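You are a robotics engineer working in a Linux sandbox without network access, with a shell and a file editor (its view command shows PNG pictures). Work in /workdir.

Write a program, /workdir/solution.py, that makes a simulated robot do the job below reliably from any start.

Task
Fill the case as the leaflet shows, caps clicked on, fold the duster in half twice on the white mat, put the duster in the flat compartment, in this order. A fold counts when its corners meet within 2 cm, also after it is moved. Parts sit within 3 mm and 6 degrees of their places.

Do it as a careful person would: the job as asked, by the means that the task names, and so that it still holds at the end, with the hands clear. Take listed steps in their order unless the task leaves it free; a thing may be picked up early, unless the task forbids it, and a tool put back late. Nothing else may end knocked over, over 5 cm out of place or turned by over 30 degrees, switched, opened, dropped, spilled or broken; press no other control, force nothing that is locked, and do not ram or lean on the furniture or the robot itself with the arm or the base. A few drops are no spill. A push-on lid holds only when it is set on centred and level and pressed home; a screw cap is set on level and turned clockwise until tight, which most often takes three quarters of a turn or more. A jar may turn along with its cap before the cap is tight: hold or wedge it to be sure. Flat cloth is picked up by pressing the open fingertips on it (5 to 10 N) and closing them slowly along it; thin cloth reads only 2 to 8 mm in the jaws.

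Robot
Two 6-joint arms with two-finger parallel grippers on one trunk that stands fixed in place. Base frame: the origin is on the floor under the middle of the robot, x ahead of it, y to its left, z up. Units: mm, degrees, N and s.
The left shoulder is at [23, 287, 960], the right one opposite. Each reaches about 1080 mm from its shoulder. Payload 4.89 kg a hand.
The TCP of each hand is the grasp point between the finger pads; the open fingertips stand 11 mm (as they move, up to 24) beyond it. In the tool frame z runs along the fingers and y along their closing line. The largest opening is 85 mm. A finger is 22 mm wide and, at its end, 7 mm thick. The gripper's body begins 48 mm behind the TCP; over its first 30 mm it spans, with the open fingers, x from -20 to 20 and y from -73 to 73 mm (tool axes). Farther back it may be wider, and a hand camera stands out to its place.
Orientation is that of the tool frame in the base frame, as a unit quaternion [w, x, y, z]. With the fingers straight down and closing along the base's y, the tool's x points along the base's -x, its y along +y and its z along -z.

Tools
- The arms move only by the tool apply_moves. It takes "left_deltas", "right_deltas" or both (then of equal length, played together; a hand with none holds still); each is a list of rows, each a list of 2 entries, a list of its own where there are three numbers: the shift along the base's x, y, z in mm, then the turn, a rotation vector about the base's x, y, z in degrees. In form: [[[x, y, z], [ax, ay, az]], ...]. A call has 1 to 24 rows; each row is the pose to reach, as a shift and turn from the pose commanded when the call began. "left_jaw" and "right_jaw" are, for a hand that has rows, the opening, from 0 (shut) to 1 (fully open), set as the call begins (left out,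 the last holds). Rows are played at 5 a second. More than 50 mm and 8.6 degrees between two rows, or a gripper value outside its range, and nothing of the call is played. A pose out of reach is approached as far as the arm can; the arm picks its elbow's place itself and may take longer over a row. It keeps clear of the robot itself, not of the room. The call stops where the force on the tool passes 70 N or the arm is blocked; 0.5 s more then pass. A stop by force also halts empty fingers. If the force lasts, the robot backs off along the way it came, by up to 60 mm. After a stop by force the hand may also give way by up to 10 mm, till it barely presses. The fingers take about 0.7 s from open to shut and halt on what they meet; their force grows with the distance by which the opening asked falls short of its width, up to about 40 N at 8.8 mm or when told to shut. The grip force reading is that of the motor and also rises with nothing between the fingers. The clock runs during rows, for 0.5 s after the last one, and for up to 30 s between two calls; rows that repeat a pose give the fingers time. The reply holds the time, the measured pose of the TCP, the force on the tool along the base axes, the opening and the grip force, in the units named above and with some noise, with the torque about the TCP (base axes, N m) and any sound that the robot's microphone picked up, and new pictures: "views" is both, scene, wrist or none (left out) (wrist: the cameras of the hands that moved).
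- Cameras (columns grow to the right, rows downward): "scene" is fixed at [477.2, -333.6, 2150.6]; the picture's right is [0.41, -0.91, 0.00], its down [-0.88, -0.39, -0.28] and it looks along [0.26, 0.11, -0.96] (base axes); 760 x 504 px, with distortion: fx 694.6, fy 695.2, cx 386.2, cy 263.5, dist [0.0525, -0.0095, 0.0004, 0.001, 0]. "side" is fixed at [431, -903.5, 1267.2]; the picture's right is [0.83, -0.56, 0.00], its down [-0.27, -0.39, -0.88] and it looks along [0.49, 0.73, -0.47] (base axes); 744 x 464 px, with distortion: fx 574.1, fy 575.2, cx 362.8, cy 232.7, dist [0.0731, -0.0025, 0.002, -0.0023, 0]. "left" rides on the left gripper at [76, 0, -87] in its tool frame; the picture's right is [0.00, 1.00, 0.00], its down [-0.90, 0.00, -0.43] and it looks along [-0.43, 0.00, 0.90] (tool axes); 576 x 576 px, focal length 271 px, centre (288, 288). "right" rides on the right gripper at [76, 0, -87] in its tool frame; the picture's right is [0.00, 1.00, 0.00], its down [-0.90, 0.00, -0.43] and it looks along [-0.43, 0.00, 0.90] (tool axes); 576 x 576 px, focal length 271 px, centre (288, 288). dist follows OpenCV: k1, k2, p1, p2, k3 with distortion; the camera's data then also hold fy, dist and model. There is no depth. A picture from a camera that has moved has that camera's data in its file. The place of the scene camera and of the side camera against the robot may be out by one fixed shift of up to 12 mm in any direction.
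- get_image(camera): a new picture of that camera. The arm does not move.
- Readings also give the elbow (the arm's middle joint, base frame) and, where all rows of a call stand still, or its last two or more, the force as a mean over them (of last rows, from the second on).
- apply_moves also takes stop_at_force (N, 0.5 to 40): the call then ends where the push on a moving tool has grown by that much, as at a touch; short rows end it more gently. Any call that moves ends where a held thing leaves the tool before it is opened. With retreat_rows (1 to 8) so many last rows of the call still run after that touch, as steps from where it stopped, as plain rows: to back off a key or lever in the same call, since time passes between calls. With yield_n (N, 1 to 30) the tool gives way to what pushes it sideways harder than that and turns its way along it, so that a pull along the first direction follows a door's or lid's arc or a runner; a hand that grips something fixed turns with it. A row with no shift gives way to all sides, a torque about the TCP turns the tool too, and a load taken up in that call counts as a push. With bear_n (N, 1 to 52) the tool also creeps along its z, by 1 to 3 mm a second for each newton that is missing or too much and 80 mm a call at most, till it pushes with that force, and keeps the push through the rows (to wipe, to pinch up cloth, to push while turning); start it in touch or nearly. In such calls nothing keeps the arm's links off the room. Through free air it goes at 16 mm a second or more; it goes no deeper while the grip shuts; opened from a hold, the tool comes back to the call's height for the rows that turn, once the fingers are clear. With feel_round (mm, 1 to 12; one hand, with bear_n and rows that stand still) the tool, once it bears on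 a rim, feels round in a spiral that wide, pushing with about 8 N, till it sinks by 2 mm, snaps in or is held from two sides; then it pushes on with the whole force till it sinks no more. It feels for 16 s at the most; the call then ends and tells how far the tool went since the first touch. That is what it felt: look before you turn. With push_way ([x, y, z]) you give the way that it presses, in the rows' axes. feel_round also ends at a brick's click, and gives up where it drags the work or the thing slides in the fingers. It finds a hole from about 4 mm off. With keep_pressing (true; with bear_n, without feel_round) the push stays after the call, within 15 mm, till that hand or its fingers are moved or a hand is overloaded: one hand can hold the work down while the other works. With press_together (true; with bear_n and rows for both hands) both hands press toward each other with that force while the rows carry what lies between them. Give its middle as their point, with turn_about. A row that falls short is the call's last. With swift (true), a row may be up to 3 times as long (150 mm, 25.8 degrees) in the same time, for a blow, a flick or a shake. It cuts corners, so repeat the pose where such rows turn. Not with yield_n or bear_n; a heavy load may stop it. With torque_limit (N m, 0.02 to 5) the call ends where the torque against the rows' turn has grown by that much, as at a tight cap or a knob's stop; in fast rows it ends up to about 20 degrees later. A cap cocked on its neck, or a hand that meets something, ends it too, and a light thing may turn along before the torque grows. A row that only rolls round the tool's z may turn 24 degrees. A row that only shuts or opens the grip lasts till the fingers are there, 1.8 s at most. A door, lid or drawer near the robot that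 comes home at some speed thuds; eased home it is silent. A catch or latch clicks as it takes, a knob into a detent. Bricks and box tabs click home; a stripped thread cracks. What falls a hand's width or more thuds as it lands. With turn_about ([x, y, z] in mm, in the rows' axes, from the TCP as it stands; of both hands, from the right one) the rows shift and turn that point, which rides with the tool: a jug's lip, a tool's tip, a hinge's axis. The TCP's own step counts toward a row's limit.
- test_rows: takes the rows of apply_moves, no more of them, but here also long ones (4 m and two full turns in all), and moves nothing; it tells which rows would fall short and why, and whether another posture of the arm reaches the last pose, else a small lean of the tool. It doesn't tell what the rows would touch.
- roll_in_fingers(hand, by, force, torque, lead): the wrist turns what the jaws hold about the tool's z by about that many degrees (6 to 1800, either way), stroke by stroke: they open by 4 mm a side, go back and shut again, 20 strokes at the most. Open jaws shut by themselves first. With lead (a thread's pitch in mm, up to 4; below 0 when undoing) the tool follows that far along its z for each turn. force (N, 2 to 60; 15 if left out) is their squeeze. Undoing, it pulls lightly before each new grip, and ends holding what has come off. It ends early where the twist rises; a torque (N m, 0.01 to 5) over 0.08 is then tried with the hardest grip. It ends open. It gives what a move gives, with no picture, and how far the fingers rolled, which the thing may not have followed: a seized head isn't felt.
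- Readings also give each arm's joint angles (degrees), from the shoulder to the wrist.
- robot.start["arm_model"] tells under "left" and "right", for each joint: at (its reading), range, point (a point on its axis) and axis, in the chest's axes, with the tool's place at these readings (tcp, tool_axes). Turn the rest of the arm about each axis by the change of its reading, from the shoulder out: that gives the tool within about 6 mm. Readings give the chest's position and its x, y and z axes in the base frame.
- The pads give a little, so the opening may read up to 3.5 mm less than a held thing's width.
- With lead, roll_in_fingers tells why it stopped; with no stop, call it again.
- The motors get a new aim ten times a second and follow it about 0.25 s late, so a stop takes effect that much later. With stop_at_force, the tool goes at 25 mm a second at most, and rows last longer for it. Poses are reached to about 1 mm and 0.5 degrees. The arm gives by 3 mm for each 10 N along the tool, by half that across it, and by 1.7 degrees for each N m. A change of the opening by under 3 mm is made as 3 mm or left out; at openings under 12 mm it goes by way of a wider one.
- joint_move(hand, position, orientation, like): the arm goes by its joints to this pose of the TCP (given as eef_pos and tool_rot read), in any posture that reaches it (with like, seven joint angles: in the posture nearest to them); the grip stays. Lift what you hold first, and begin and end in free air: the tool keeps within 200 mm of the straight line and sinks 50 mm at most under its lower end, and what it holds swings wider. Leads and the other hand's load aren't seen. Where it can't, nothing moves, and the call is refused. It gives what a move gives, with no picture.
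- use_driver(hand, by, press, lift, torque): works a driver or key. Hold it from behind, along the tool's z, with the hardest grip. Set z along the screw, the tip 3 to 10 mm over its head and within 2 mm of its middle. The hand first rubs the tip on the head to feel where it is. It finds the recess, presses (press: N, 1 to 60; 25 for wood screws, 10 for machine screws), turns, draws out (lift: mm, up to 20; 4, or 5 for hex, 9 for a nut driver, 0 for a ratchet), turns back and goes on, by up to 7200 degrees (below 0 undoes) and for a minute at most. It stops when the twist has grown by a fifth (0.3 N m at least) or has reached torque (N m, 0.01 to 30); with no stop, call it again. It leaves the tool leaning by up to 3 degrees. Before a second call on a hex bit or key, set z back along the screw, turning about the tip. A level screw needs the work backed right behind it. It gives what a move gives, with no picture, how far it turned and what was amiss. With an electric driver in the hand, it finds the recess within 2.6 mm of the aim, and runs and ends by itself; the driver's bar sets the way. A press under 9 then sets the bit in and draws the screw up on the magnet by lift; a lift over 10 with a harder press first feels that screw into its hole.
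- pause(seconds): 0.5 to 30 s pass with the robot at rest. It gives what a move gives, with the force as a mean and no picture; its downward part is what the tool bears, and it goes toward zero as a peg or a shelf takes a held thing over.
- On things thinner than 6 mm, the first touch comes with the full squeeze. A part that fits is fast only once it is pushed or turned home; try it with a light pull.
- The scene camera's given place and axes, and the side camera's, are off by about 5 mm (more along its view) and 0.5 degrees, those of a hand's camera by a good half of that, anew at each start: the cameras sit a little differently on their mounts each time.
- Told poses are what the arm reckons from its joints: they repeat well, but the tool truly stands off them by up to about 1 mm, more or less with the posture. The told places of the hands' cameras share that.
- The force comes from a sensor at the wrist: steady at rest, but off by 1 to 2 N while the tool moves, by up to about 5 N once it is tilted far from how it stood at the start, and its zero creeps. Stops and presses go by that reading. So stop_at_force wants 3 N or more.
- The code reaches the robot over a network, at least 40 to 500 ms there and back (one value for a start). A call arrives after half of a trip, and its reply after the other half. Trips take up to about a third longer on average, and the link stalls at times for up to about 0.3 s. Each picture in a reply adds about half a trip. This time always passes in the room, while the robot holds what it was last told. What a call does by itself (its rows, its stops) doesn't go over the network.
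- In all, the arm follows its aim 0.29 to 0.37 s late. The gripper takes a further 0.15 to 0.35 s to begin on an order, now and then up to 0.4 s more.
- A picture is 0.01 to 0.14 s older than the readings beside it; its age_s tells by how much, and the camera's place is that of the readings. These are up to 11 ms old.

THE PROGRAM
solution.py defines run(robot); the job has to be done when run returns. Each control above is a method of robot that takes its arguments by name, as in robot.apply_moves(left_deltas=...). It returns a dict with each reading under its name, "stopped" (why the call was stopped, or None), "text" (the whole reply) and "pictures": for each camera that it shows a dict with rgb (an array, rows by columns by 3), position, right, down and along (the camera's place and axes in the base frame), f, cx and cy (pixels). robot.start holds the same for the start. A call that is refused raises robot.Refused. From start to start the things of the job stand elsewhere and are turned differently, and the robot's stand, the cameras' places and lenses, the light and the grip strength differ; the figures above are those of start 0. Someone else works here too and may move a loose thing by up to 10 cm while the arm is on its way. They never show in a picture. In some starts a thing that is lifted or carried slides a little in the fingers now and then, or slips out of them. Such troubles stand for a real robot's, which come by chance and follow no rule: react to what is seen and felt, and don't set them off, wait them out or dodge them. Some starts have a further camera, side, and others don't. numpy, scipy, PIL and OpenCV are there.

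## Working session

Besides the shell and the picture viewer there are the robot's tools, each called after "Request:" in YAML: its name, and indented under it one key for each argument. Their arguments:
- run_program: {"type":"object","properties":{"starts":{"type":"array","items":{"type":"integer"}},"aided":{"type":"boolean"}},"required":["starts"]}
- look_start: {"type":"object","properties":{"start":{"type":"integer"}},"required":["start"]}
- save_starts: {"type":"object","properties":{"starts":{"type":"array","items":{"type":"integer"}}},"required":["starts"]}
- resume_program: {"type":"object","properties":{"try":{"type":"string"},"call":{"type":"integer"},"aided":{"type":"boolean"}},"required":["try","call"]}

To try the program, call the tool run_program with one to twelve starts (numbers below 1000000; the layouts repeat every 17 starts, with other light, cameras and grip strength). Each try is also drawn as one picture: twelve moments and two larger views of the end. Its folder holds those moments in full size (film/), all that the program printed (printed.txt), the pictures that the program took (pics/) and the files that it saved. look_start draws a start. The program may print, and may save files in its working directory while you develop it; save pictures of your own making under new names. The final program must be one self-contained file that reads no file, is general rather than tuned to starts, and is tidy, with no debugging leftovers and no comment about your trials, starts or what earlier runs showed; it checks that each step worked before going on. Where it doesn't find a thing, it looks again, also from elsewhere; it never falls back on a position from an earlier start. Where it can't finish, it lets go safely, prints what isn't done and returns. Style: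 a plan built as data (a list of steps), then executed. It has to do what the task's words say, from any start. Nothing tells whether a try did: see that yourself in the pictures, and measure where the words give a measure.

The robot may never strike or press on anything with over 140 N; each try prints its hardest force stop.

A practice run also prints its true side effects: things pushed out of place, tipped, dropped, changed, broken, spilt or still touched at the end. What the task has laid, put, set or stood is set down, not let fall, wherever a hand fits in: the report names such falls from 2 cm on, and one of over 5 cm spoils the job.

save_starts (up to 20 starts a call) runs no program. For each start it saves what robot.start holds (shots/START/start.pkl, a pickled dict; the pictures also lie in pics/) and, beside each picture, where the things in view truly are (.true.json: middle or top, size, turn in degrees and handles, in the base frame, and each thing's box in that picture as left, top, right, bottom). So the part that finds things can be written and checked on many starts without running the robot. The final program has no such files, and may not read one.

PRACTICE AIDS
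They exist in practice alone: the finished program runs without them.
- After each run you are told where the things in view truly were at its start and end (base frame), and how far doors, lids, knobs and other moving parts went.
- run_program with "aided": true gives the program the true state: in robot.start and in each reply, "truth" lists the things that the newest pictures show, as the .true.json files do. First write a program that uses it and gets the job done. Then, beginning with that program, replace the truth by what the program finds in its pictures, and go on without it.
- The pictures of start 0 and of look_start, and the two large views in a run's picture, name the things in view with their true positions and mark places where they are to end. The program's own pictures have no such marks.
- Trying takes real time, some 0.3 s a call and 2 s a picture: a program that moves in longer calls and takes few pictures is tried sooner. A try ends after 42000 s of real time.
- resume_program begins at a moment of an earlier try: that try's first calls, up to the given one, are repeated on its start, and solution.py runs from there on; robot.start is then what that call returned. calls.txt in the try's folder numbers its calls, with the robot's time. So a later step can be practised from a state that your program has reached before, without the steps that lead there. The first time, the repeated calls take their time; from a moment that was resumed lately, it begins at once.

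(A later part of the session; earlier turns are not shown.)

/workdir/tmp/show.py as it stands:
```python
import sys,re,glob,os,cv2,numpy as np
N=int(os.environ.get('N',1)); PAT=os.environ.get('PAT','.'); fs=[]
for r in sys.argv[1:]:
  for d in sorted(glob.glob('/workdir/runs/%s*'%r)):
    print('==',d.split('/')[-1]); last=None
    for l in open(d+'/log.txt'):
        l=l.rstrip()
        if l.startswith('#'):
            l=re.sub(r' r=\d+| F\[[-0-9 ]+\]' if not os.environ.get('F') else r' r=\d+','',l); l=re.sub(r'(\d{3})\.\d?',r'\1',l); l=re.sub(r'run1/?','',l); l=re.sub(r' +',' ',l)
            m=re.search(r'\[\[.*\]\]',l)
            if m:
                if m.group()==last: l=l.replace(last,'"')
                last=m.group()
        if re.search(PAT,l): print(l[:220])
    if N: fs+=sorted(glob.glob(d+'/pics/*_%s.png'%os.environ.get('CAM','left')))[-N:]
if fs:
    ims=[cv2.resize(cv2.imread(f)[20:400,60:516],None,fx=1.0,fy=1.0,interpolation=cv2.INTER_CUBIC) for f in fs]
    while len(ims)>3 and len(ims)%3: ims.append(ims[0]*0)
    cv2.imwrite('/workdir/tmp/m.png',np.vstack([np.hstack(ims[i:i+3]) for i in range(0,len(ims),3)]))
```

```bash
cd /workdir; grep -E "RES|TROUB" runs/045_start14/log.txt | cut -c1-200; F=1 N=6 PAT='^#|load' python3 tmp/show.py 045 | cut -c1-150 | head -24
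```

```text
RES --- 3 {}
RES up (4, 1, 'top', 13.0) pad 58 48
RES --- 3 {'c': 4, 'G': 44, 'path': ((2, 8), (8, 22), (20, 36), (40, 48))}
RES up (-1, 1, 'top', 13.0) pad 44 48
RES --- 0 {}
RES up (11, 10, 'top', 13.0) pad 58 48
RES --- 3 {'c': 18, 'G': 64, 'path': ((2, 10), (8, 24), (22, 38), (40, 48))}
RES up (45, 31, 'top', 31.0) pad 58 48
RES   then (-1, 1, 'top', 13.0) pad 80 46
RES   then (-1, 1, 'top', 13.0) pad 84 30
RES   back (-1, 1, 'top', 13.0)
RES --- 3 {'c': 8, 'G': 40, 'path': ((40, 45),)}
RES up (1, 1, 'top', 13.0) pad 48 45
RES --- e {'c': 10, 'G': 60}
RES up (5, 1, 'top', 14.0) pad 58 48
== 045_start14
#1 t=110 l[ 825 299 1045 ] F[1 0 0] g85.2/0 [[918,150,744],[659,160,755],[644,418,744],[906,414,743]] 0.97 z755
#2 t=112 page l[890 403 792] F[1 0 0] g54.5/0 " 0.97 z755
#3 t=114 page l[890 402 767] F[1 0 0] g54.5/0 " 0.97 z755
  load [-82.8   0.2]
#4 t=115 page/bear l[890 403 762] F[0 1 9] g55.2/3 " 0.97 z755
  load [-307.2    9.1]
#5 t=117 page/bear l[891 403 763 ] F[-1 1 8] g54.8/2 " 0.97 z755
  load [129.4   8.2]
#6 t=118 page/bear l[890 403 763 ] F[ 2 -1 9] g54.8/1 " 0.97 z755
  load [239.8   8.7]
#7 t=119 page/bear l[883 395 765] F[-1 0 11] g36.5/2 [[918,150,744],[659,160,755],[644,418,744],[899,406,742]] 0.97 z755
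#8 t=121 page l[848 362 807] F[1 0 0] g35.5/0 [[918,150,744],[659,160,755],[644,418,744],[901,413,743]] 0.97 z755
#9 t=122 page l[849 362 827] F[ 0 1 -1] g35.5/0 " 0.97 z755
#10 t=123 page l[891 402 794] F[0 0 1] g43.5/0 " 0.97 z755
#11 t=125 page l[891 402 769] F[0 0 0] g43.5/0 " 0.97 z755
  load [8.  0.2]
#12 t=126 page/bear l[892 403 764] F[-2 1 9] g44.0/2 " 0.97 z755
  load [-267.3    8.8]
#13 t=127 page/bear l[892 403 764] F[1 0 9] g44.0/0 " 0.97 z755
  load [-43.2   8.7]
#14 t=129 page/bear l[889 401 765] F[4 5 8] g33.2/3 [[918,150,744],[659,160,755],[644,418,744],[901,412,742]] 0.97 z755
#15 t=130 page l[868 381 799] F[-1 0 0] g32.0/0 [[918,150,744],[659,160,755],[644,418,744],[902,413,743]] 0.97 z755 STOP 4 (left hand): the held thing
#16 t=131 page l[869 381 819] F[1 0 0] g32.0/0 " 0.97 z755
```

```bash
cd /workdir
F=1 N=2 PAT='^#|load|RES' python3 tmp/show.py 045 | cut -c1-170 | sed -n '25,90p'
```

```text
#14 t=129 page/bear l[889 401 765] F[4 5 8] g33.2/3 [[918,150,744],[659,160,755],[644,418,744],[901,412,742]] 0.97 z755
#15 t=130 page l[868 381 799] F[-1 0 0] g32.0/0 [[918,150,744],[659,160,755],[644,418,744],[902,413,743]] 0.97 z755 STOP 4 (left hand): the held thing left the tool
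RES up (-1, 1, 'top', 13.0) pad 44 48
#16 t=131 page l[869 381 819] F[1 0 0] g32.0/0 " 0.97 z755
RES --- 0 {}
#17 t=134 page l[901 160 793] F[ 1 -1 1] g54.0/0 " 0.97 z755
#18 t=136 page l[902 160 766] F[-1 0 1] g54.0/0 " 0.97 z755
  load [153.5   1.3]
#19 t=137 page/bear l[902 160 763 ] F[-1 0 5] g54.0/1 " 0.97 z755
  load [-63.3   5.2]
#20 t=138 page/bear l[903 159 762] F[1 0 8] g54.8/2 " 0.97 z755
  load [142.9   8.2]
#21 t=140 page/bear l[897 164 766 ] F[ 5 -5 11] g36.8/5 [[913,156,743],[659,160,755],[644,418,744],[902,413,743]] 0.97 z755
#22 t=141 page l[866 194 801] F[0 0 0] g35.5/0 [[909,157,752],[659,160,755],[644,418,744],[902,413,743]] 0.97 z755 STOP 4 (left hand): the held thing left the tool
RES up (11, 10, 'top', 13.0) pad 58 48
#23 t=142 page l[866 195 821] F[1 0 1] g35.5/0 " 0.97 z755
RES --- 3 {'c': 18, 'G': 64, 'path': ((2, 10), (8, 24), (22, 38), (40, 48))}
#24 t=146 page l[884 396 790] F[0 0 1] g64.8/0 " 0.97 z755
#25 t=147 page l[886 394 764] F[0 0 1] g64.8/0 " 0.97 z755
  load [-97.9   0.7]
#26 t=148 page/bear l[885 395 760 ] F[-1 0 10] g65.2/2 " 0.97 z755
  load [-375.     9.9]
#27 t=150 page/bear l[885 396 760 ] F[ 2 -1 8] g65.2/1 " 0.97 z755
  load [-125.     7.9]
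#28 t=151 page/bear l[878 387 765 ] F[ 1 0 16] g39.5/6 [[909,157,752],[659,160,755],[644,418,744],[891,401,742]] 0.97 z759
#29 t=153 page l[857 367 796 ] F[1 0 0] g38.0/0 [[909,157,752],[659,160,755],[644,418,744],[870,381,773]] 0.95 z773 STOP 4 (left hand): the held thing left the tool
RES up (45, 31, 'top', 31.0) pad 58 48
#30 t=153 page get_image [[909,157,752],[659,160,755],[644,418,744],[870,381,774]] 0.95 z774
#31 t=154 page l[835 343 811] F[0 0 1] g38.0/0 [[909,157,752],[659,160,755],[644,418,744],[902,414,743]] 0.97 z755
RES   then (-1, 1, 'top', 13.0) pad 80 46
#32 t=155 page l[831 340 795 ] F[0 0 1] g38.0/0 " 0.97 z755
RES   then (-1, 1, 'top', 13.0) pad 84 30
#33 t=155 page get_image " 0.97 z755
#34 t=159 page l[891 402 790] F[1 0 0] g38.0/0 " 0.97 z755
RES   back (-1, 1, 'top', 13.0)
#35 t=160 page l[891 402 809] F[0 0 1] g38.0/0 " 0.97 z755
RES --- 3 {'c': 8, 'G': 40, 'path': ((40, 45),)}
#36 t=161 page l[891 407 795] F[0 0 1] g41.2/0 " 0.97 z755
#37 t=163 page l[891 407 770 ] F[0 0 0] g41.2/0 " 0.97 z755
  load [-73.7   0.4]
#38 t=164 page/bear l[891 408 765] F[-3 0 9] g41.5/1 " 0.97 z755
  load [-49.7   8.6]
#39 t=165 page/bear l[885 401 767] F[-2 1 11] g22.0/2 [[909,157,752],[659,160,755],[644,418,744],[895,406,743]] 0.97 z756
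#40 t=167 page l[858 373 806] F[1 0 0] g24.8/0 [[909,157,752],[659,160,755],[644,418,744],[901,414,743]] 0.97 z755
RES up (1, 1, 'top', 13.0) pad 48 45
#41 t=168 page l[858 373 826] F[ 1 0 -1] g24.5/0 " 0.97 z755
RES --- e {'c': 10, 'G': 60}
#42 t=170 page l[772 398 791] F[0 0 1] g60.8/0 " 0.97 z755
#43 t=172 page l[773 397 765 ] F[0 0 1] g60.5/0 " 0.97 z755
  load [-44.6   0.8]
#44 t=173 page/bear l[772 398 761] F[-1 1 3] g60.8/1 " 0.97 z755
  load [-232.9    3.4]
#45 t=174 page/bear l[772 398 761 ] F[-4 0 10] g61.2/2 " 0.97 z755
  load [96.6 10. ]
#46 t=176 page/bear l[773 392 764] F[-2 6 13] g43.5/6 [[909,157,752],[659,160,755],[643,418,743],[901,414,743]] 0.96 z755
#47 t=177 page l[772 362 794] F[0 0 2] g42.0/0 [[909,157,752],[659,160,755],[642,420,743],[894,415,743]] 0.95 z756 STOP 3 (left hand): the held thing left the tool
RES up (5, 1, 'top', 14.0) pad 58 48
#48 t=178 page l[772 362 813] F[1 0 0] g42.0/0 " 0.95 z756
```

View /workdir/tmp/m.png

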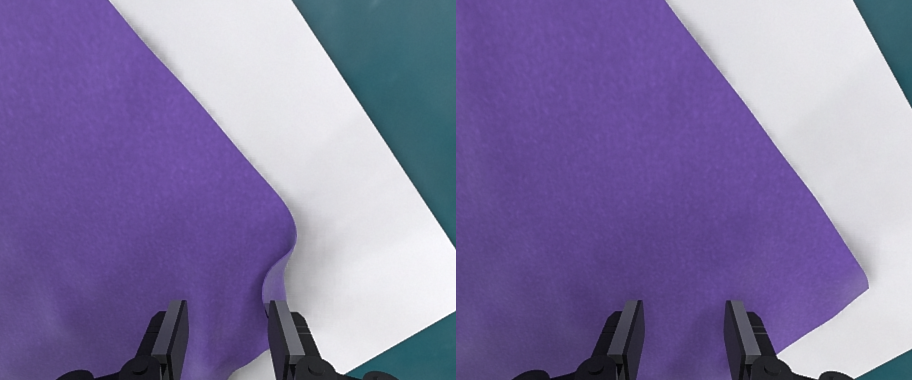

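```bash
cd /workdir && wc -l src/*.py && cat src/a_base.py src/b_rig.py
```

```text
  121 src/a_base.py
  225 src/b_rig.py
   76 src/c_set.py
  170 src/d_vision.py
  332 src/e_bench.py
  163 src/f_outline.py
  347 src/g_duster.py
   36 src/z_plan.py
 1470 total
"""Fill the eyepiece case, click the caps on, fold the duster twice and put it away."""
import itertools
from dataclasses import dataclass

import cv2
import numpy as np
from scipy.optimize import least_squares
from scipy.spatial.transform import Rotation

LEFT, RIGHT = "left", "right"
HANDS = (LEFT, RIGHT)
UP = np.array([0.0, 0.0, 1.0])
JAW_MAX = 85.0
CAMERA = np.array([76.0, 0.0, -87.0])  # hand camera in the tool frame
TIP = 24.0  # how far the shut fingertips stand beyond the TCP


class Trouble(Exception):
    """A step cannot be finished."""


# ---------------------------------------------------------------- geometry

def vec(*values):
    return np.array(values, float)


def at(xy, z):
    return vec(xy[0], xy[1], z)


def norm(v):
    return float(np.linalg.norm(v))


def unit(v):
    return np.asarray(v, float) / max(norm(v), 1e-9)


def heading(angle):
    return vec(np.cos(np.radians(angle)), np.sin(np.radians(angle)))


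def bearing(v):
    return float(np.degrees(np.arctan2(v[1], v[0])))


def wrap(angle, period=360.0):
    return (angle + period / 2) % period - period / 2


def ramp(x, zero, one):
    return np.clip((x - zero) / (one - zero), 0, 1)


def cross2(a, b):
    return a[..., 0] * b[..., 1] - a[..., 1] * b[..., 0]


def turn(axis, angle):
    return Rotation.from_euler(axis, angle, degrees=True)


def tool(yaw=0.0, lean=0.0):
    """Fingers down, closing across the bearing `yaw`, their tips leaning towards it by `lean`."""
    return turn("z", yaw) * turn("y", -lean) * Rotation.from_quat([0, 1, 0, 0])


# ---------------------------------------------------------------- arm

class Arm:
    """Reach of one arm, from the robot's own arm model."""

    def __init__(self, model, chest):
        points = np.array(model["point"], float)
        axes = np.array(model["axis"], float)
        tcp = np.array(model["tcp"], float)
        along = np.array(model["tool_axes"], float)[2]
        flat = lambda v: v - axes[1] * (v @ axes[1])
        self.base = points[0] + chest
        self.upper = norm(flat(points[3] - points[1]))
        self.fore = norm(flat(points[4] - points[3]))
        self.hand = float((tcp - points[5]) @ along)
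        wrist = tcp - self.hand * along
        self.knuckle = norm(wrist - points[5])
        self.offset = float((wrist - points[0]) @ axes[1])

    def plane(self, position, rotation):
        """Bearing of the arm's plane and the distance from the shoulder to the forearm's end."""
        along = rotation.apply(UP)
        wrist = position - self.hand * along - self.base
        radius = max(norm(wrist[:2]), abs(self.offset) + 1)
        azimuth = bearing(wrist) - np.degrees(np.arcsin(self.offset / radius))
        normal = at(heading(azimuth + 90), 0)
        end = wrist - self.offset * normal - self.knuckle * unit(np.cross(along, normal))
        return azimuth, norm(end)

    def slack(self, position, rotation):
        """Millimetres that the arm has to spare at this pose, before it is stretched out or meets its shoulder."""
        wrist = position - self.hand * rotation.apply(UP) - self.base
        return min(self.upper + self.fore - self.plane(position, rotation)[1],
                   norm(wrist[:2]) - 280 + 0.8 * max(wrist[2] - 72, 0))

    def radial(self, position):
        return bearing(np.asarray(position)[:2] - self.base[:2])

    def eased(self, position, rotation, slack=18.0):
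        """The rotation, leaned outwards or inwards no more than it takes to reach the position."""
        axis = at(heading(self.radial(position) - 90), 0)
        outwards = 1 if norm(position[:2] - self.base[:2]) > 500 else -1
        for lean in outwards * np.arange(0, 62, 2):
            leaned = Rotation.from_rotvec(axis * lean, degrees=True) * rotation
            if self.slack(position, leaned) >= slack:
                break
        return leaned

    def twist(self, position, rotation):
        """Turn of the last wrist joint, 0 with the camera towards the shoulder."""
        normal = at(heading(self.plane(position, rotation)[0] + 90), 0)
        local = rotation.inv().apply(normal)
        return float(np.degrees(np.arctan2(-local[0], local[1])))


# ---------------------------------------------------------------- cameras

class View:
    """One picture with the camera's place and lens."""

    def __init__(self, picture, mount=None, jaws_open=False):
        self.rgb = np.ascontiguousarray(picture["rgb"])
        self.free = np.ones(self.rgb.shape[:2], np.uint8)  # where the picture shows the room
        if mount is not None:
            self.free[318:] = 0
            self.free[318:440, 212:364] = jaws_open
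        self.told_position = np.array(picture["position"], float)
        told = np.column_stack([picture[k] for k in ("right", "down", "along")])
        self.told_axes = Rotation.from_matrix(told).as_matrix()
        self.focal = vec(picture["f"], picture.get("fy", picture["f"]))
        self.centre = vec(picture["cx"], picture["cy"]) - 0.5
        self.dist = np.array(picture.get("dist", np.zeros(5)), float)
        self.correct(np.zeros(6) if mount is None else mount)

    def correct(self, mount):
        """Apply a shift (mm) and a turn (degrees) of the camera, both in its own axes."""
        self.position = self.told_position + self.told_axes @ mount[:3]
        self.axes = self.told_axes @ Rotation.from_rotvec(mount[3:], degrees=True).as_matrix()

    def project(self, points):
        local = (np.asarray(points, float) - self.position) @ self.axes
        depth = np.maximum(local[..., 2], 1.0)
        x, y = np.clip(local[..., 0] / depth, -2, 2), np.clip(local[..., 1] / depth, -2, 2)
        k1, k2, p1, p2, k3 = self.dist
        r2 = x * x + y * y
        gain = 1 + r2 * (k1 + r2 * (k2 + r2 * k3))
        bent = np.stack([x * gain + 2 * p1 * x * y + p2 * (r2 + 2 * x * x),
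                         y * gain + 2 * p2 * x * y + p1 * (r2 + 2 * y * y)], -1)
        return bent * self.focal + self.centre

    def on_plane(self, pixels, z):
        """Where the rays through the pixels meet the height z."""
        pixels = np.asarray(pixels, float)
        scaled = ((pixels - self.centre) / self.focal).reshape(-1, 1, 2)
        ideal = cv2.undistortPoints(scaled, np.eye(3), self.dist).reshape(pixels.shape)
        rays = np.concatenate([ideal, np.ones_like(ideal[..., :1])], -1) @ self.axes.T
        return self.position + rays * ((z - self.position[2]) / rays[..., 2])[..., None]

    def sees(self, pixels):
        """Whether pixels lie in the picture and are not known to be hidden."""
        inside = ((pixels >= 2) & (pixels < vec(*self.free.shape[::-1]) - 3)).all(-1)
        return inside & (self.sample(pixels, self.free) > 0)

    def hide(self, points):
        """Take what lies behind a solid, given by points round it, for unseen."""
        cv2.fillConvexPoly(self.free, cv2.convexHull(self.project(points).round().astype(np.int32)), 0)

    def sample(self, pixels, image=None):
        image = self.rgb if image is None else image
        grid = np.asarray(pixels, np.float32)
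        flat = grid.reshape(-1, grid.shape[-2] if grid.ndim > 1 else 1, 2)
        values = cv2.remap(image, flat, None, cv2.INTER_LINEAR, borderMode=cv2.BORDER_REPLICATE)
        return values.reshape(grid.shape[:-1] + image.shape[2:])


class Plan:
    """A picture redrawn as a ground plan at one height; columns run along x, rows along y."""

    def __init__(self, view, middle, half, z, scale=1.0):
        self.view, self.scale = view, scale
        self.origin = np.asarray(middle[:2], float) - half
        xs, ys = (np.arange(0, 2 * h, scale) for h in np.broadcast_to(half, 2))
        x, y = np.meshgrid(xs + self.origin[0], ys + self.origin[1])
        self.pixels = view.project(np.stack([x, y, np.full_like(x, z)], -1))
        self.seen = view.sees(self.pixels)

    def of(self, image):
        """An image that is aligned with the picture, redrawn; zero where the picture shows nothing."""
        values = self.view.sample(self.pixels, image.astype(np.float32))
        values[~self.seen] = 0
        return values

    @property
    def rgb(self):
        return self.of(self.view.rgb)

    def ring_mean(self, image, inner, outer):
        """For each cell, the mean of the redrawn image over a ring (mm) round it."""
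        reach = np.arange(-np.ceil(outer / self.scale), np.ceil(outer / self.scale) + 1) * self.scale
        radius = np.hypot(*np.meshgrid(reach, reach))
        soft = self.scale / 2
        kernel = ramp(radius, outer + soft, outer - soft) * (ramp(radius, inner - soft, inner + soft) if inner else 1)
        return cv2.filter2D(self.of(image), -1, kernel / kernel.sum(), borderType=cv2.BORDER_CONSTANT)

    def peaks(self, score, least, apart, count):
        """(score, place) of the best cells, at least `apart` mm from each other."""
        score, found = score.astype(np.float32), []
        while len(found) < count:
            _, best, _, cell = cv2.minMaxLoc(score)
            if best < least:
                break
            found.append((best, self.place(cell)))
            cv2.circle(score, cell, int(apart / self.scale), 0, -1)
        return found

    def place(self, cells):
        return self.origin + np.asarray(cells, float) * self.scale

    def places(self):
        return self.place(np.stack(np.indices(self.seen.shape)[::-1], -1))

    def cell(self, places):
        return (np.asarray(places, float)[..., :2] - self.origin) / self.scale


# ---------------------------------------------------------------- motion

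class Rig:
    """The robot's controls, with absolute poses and the latest readings."""

    def __init__(self, robot):
        self.robot = robot
        self.reading = robot.start
        chest = np.array(robot.start["chest position"], float)
        self.arms = {hand: Arm(robot.start["arm_model"][hand], chest) for hand in HANDS}
        self.mounts = {hand: np.zeros(6) for hand in HANDS}
        self.snaps = 0

    def position(self, hand):
        return np.array(self.reading[hand + "_eef_pos"], float)

    def rotation(self, hand):
        w, x, y, z = self.reading[hand + "_tool_rot"]
        return Rotation.from_quat([x, y, z, w])

    def force(self, hand):
        return np.array(self.reading[hand + "_contact_force"], float)

    def gap(self, hand):
        return float(self.reading[hand + "_finger_gap"])

    def call(self, control, **arguments):
        reply = getattr(self.robot, control)(**arguments)
        if LEFT + "_eef_pos" in reply:
            self.reading = reply
        self.snaps += any(sound in str(reply.get("heard")) for sound in ("snap", "click"))
        return reply

    def view(self, camera):
        reply = self.call("get_image", camera=camera)
        return View(reply["pictures"][camera], self.mounts.get(camera), camera in HANDS and self.gap(camera) > 80)

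    def turning(self, hand, start, end):
        """Rotation along a leg as a function of its fraction, never through the wrist's stop."""
        first, last = (self.arms[hand].twist(*pose) for pose in (start, end))
        roll = first - last if abs(first - last) > 130 else 0.0
        rest = (end[1] * turn("z", -roll) * start[1].inv()).as_rotvec()
        angle = abs(roll) + np.degrees(norm(rest))
        return angle, lambda f: Rotation.from_rotvec(rest * f) * start[1] * turn("z", roll * f)

    def move(self, paths, jaw=None, step=46.0, spin=8.0, dwell=0, **options):
        """Take each hand through its list of (position, rotation); None keeps either as it is.

        Returns why the robot stopped early, or None.
        """
        rows = {hand: [] for hand in paths}
        now = {hand: (self.position(hand), self.rotation(hand)) for hand in paths}
        for leg in zip(*paths.values()):
            ends = {hand: (now[hand][0] if p is None else np.asarray(p, float),
                           now[hand][1] if r is None else r) for hand, (p, r) in zip(paths, leg)}
            turns = {hand: self.turning(hand, now[hand], ends[hand]) for hand in paths}
            count = max(max(norm(ends[h][0] - now[h][0]) / step, turns[h][0] / spin) for h in paths)
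            count = max(1, int(np.ceil(count - 1e-6)))
            for hand in paths:
                shift = ends[hand][0] - now[hand][0]
                rows[hand] += [(now[hand][0] + shift * i / count, turns[hand][1](i / count))
                               for i in range(1, count + 1)]
            now = ends
        for poses in rows.values():
            poses += poses[-1:] * dwell
        total = len(next(iter(rows.values())))
        size = int(np.ceil(total / np.ceil(total / 24)))
        origins = {hand: (self.position(hand), self.rotation(hand)) for hand in paths}
        for first in range(0, total, size):
            arguments = dict(options)
            for hand, poses in rows.items():
                p0, r0 = poses[first - 1] if first else origins[hand]
                arguments[hand + "_deltas"] = [
                    [(p - p0).tolist(), (r * r0.inv()).as_rotvec(degrees=True).tolist()]
                    for p, r in poses[first:first + size]]
                opening = jaw.get(hand) if isinstance(jaw, dict) else jaw
                if opening is not None:
                    arguments[hand + "_jaw"] = float(np.clip(opening / JAW_MAX, 0, 1))
            stopped = self.call("apply_moves", **arguments)["stopped"]
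            if stopped:
                return stopped
        return None

    def go(self, hand, position=None, rotation=None, **options):
        return self.move({hand: [(position, rotation)]}, **options)

    def shift(self, hands, by, **options):
        return self.move({hand: [(self.position(hand) + by, None)] for hand in hands}, **options)

    def stay(self, hands, **options):
        return self.move({hand: [(None, None)] for hand in hands}, **options)

    def travel(self, goals, level, **options):
        """Go to each hand's (position, rotation), sideways only at or above the height `level`."""
        paths = {}
        for hand, (position, rotation) in goals.items():
            arm, here, held = self.arms[hand], self.position(hand), self.rotation(hand)
            rise, above = at(here, max(here[2], level)), at(position, max(position[2], level))
            paths[hand] = [(rise, arm.eased(rise, held, 8)), (above, arm.eased(above, rotation, 8)),
                           (position, rotation)]
        stands = {hand: [self.position(hand)] + [p for p, _ in path] for hand, path in paths.items()}
        legs = [i for i in range(3) if i == 1 or any(norm(s[i + 1] - s[i]) > 1 for s in stands.values())]
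        return self.move({hand: [path[i] for i in legs] for hand, path in paths.items()}, **options)

    def viewpoint(self, hand, target, distance, yaw, lean=0.0):
        """Tool pose that has the target in the middle of the free part of the hand's picture."""
        ray = turn("y", -6).apply(UP)
        for extra in range(0, 45, 3):
            rotation = tool(yaw, lean + extra)
            position = target - rotation.apply(CAMERA + ray * distance)
            if self.arms[hand].slack(position, rotation) > 15:
                break
        return position, rotation
```

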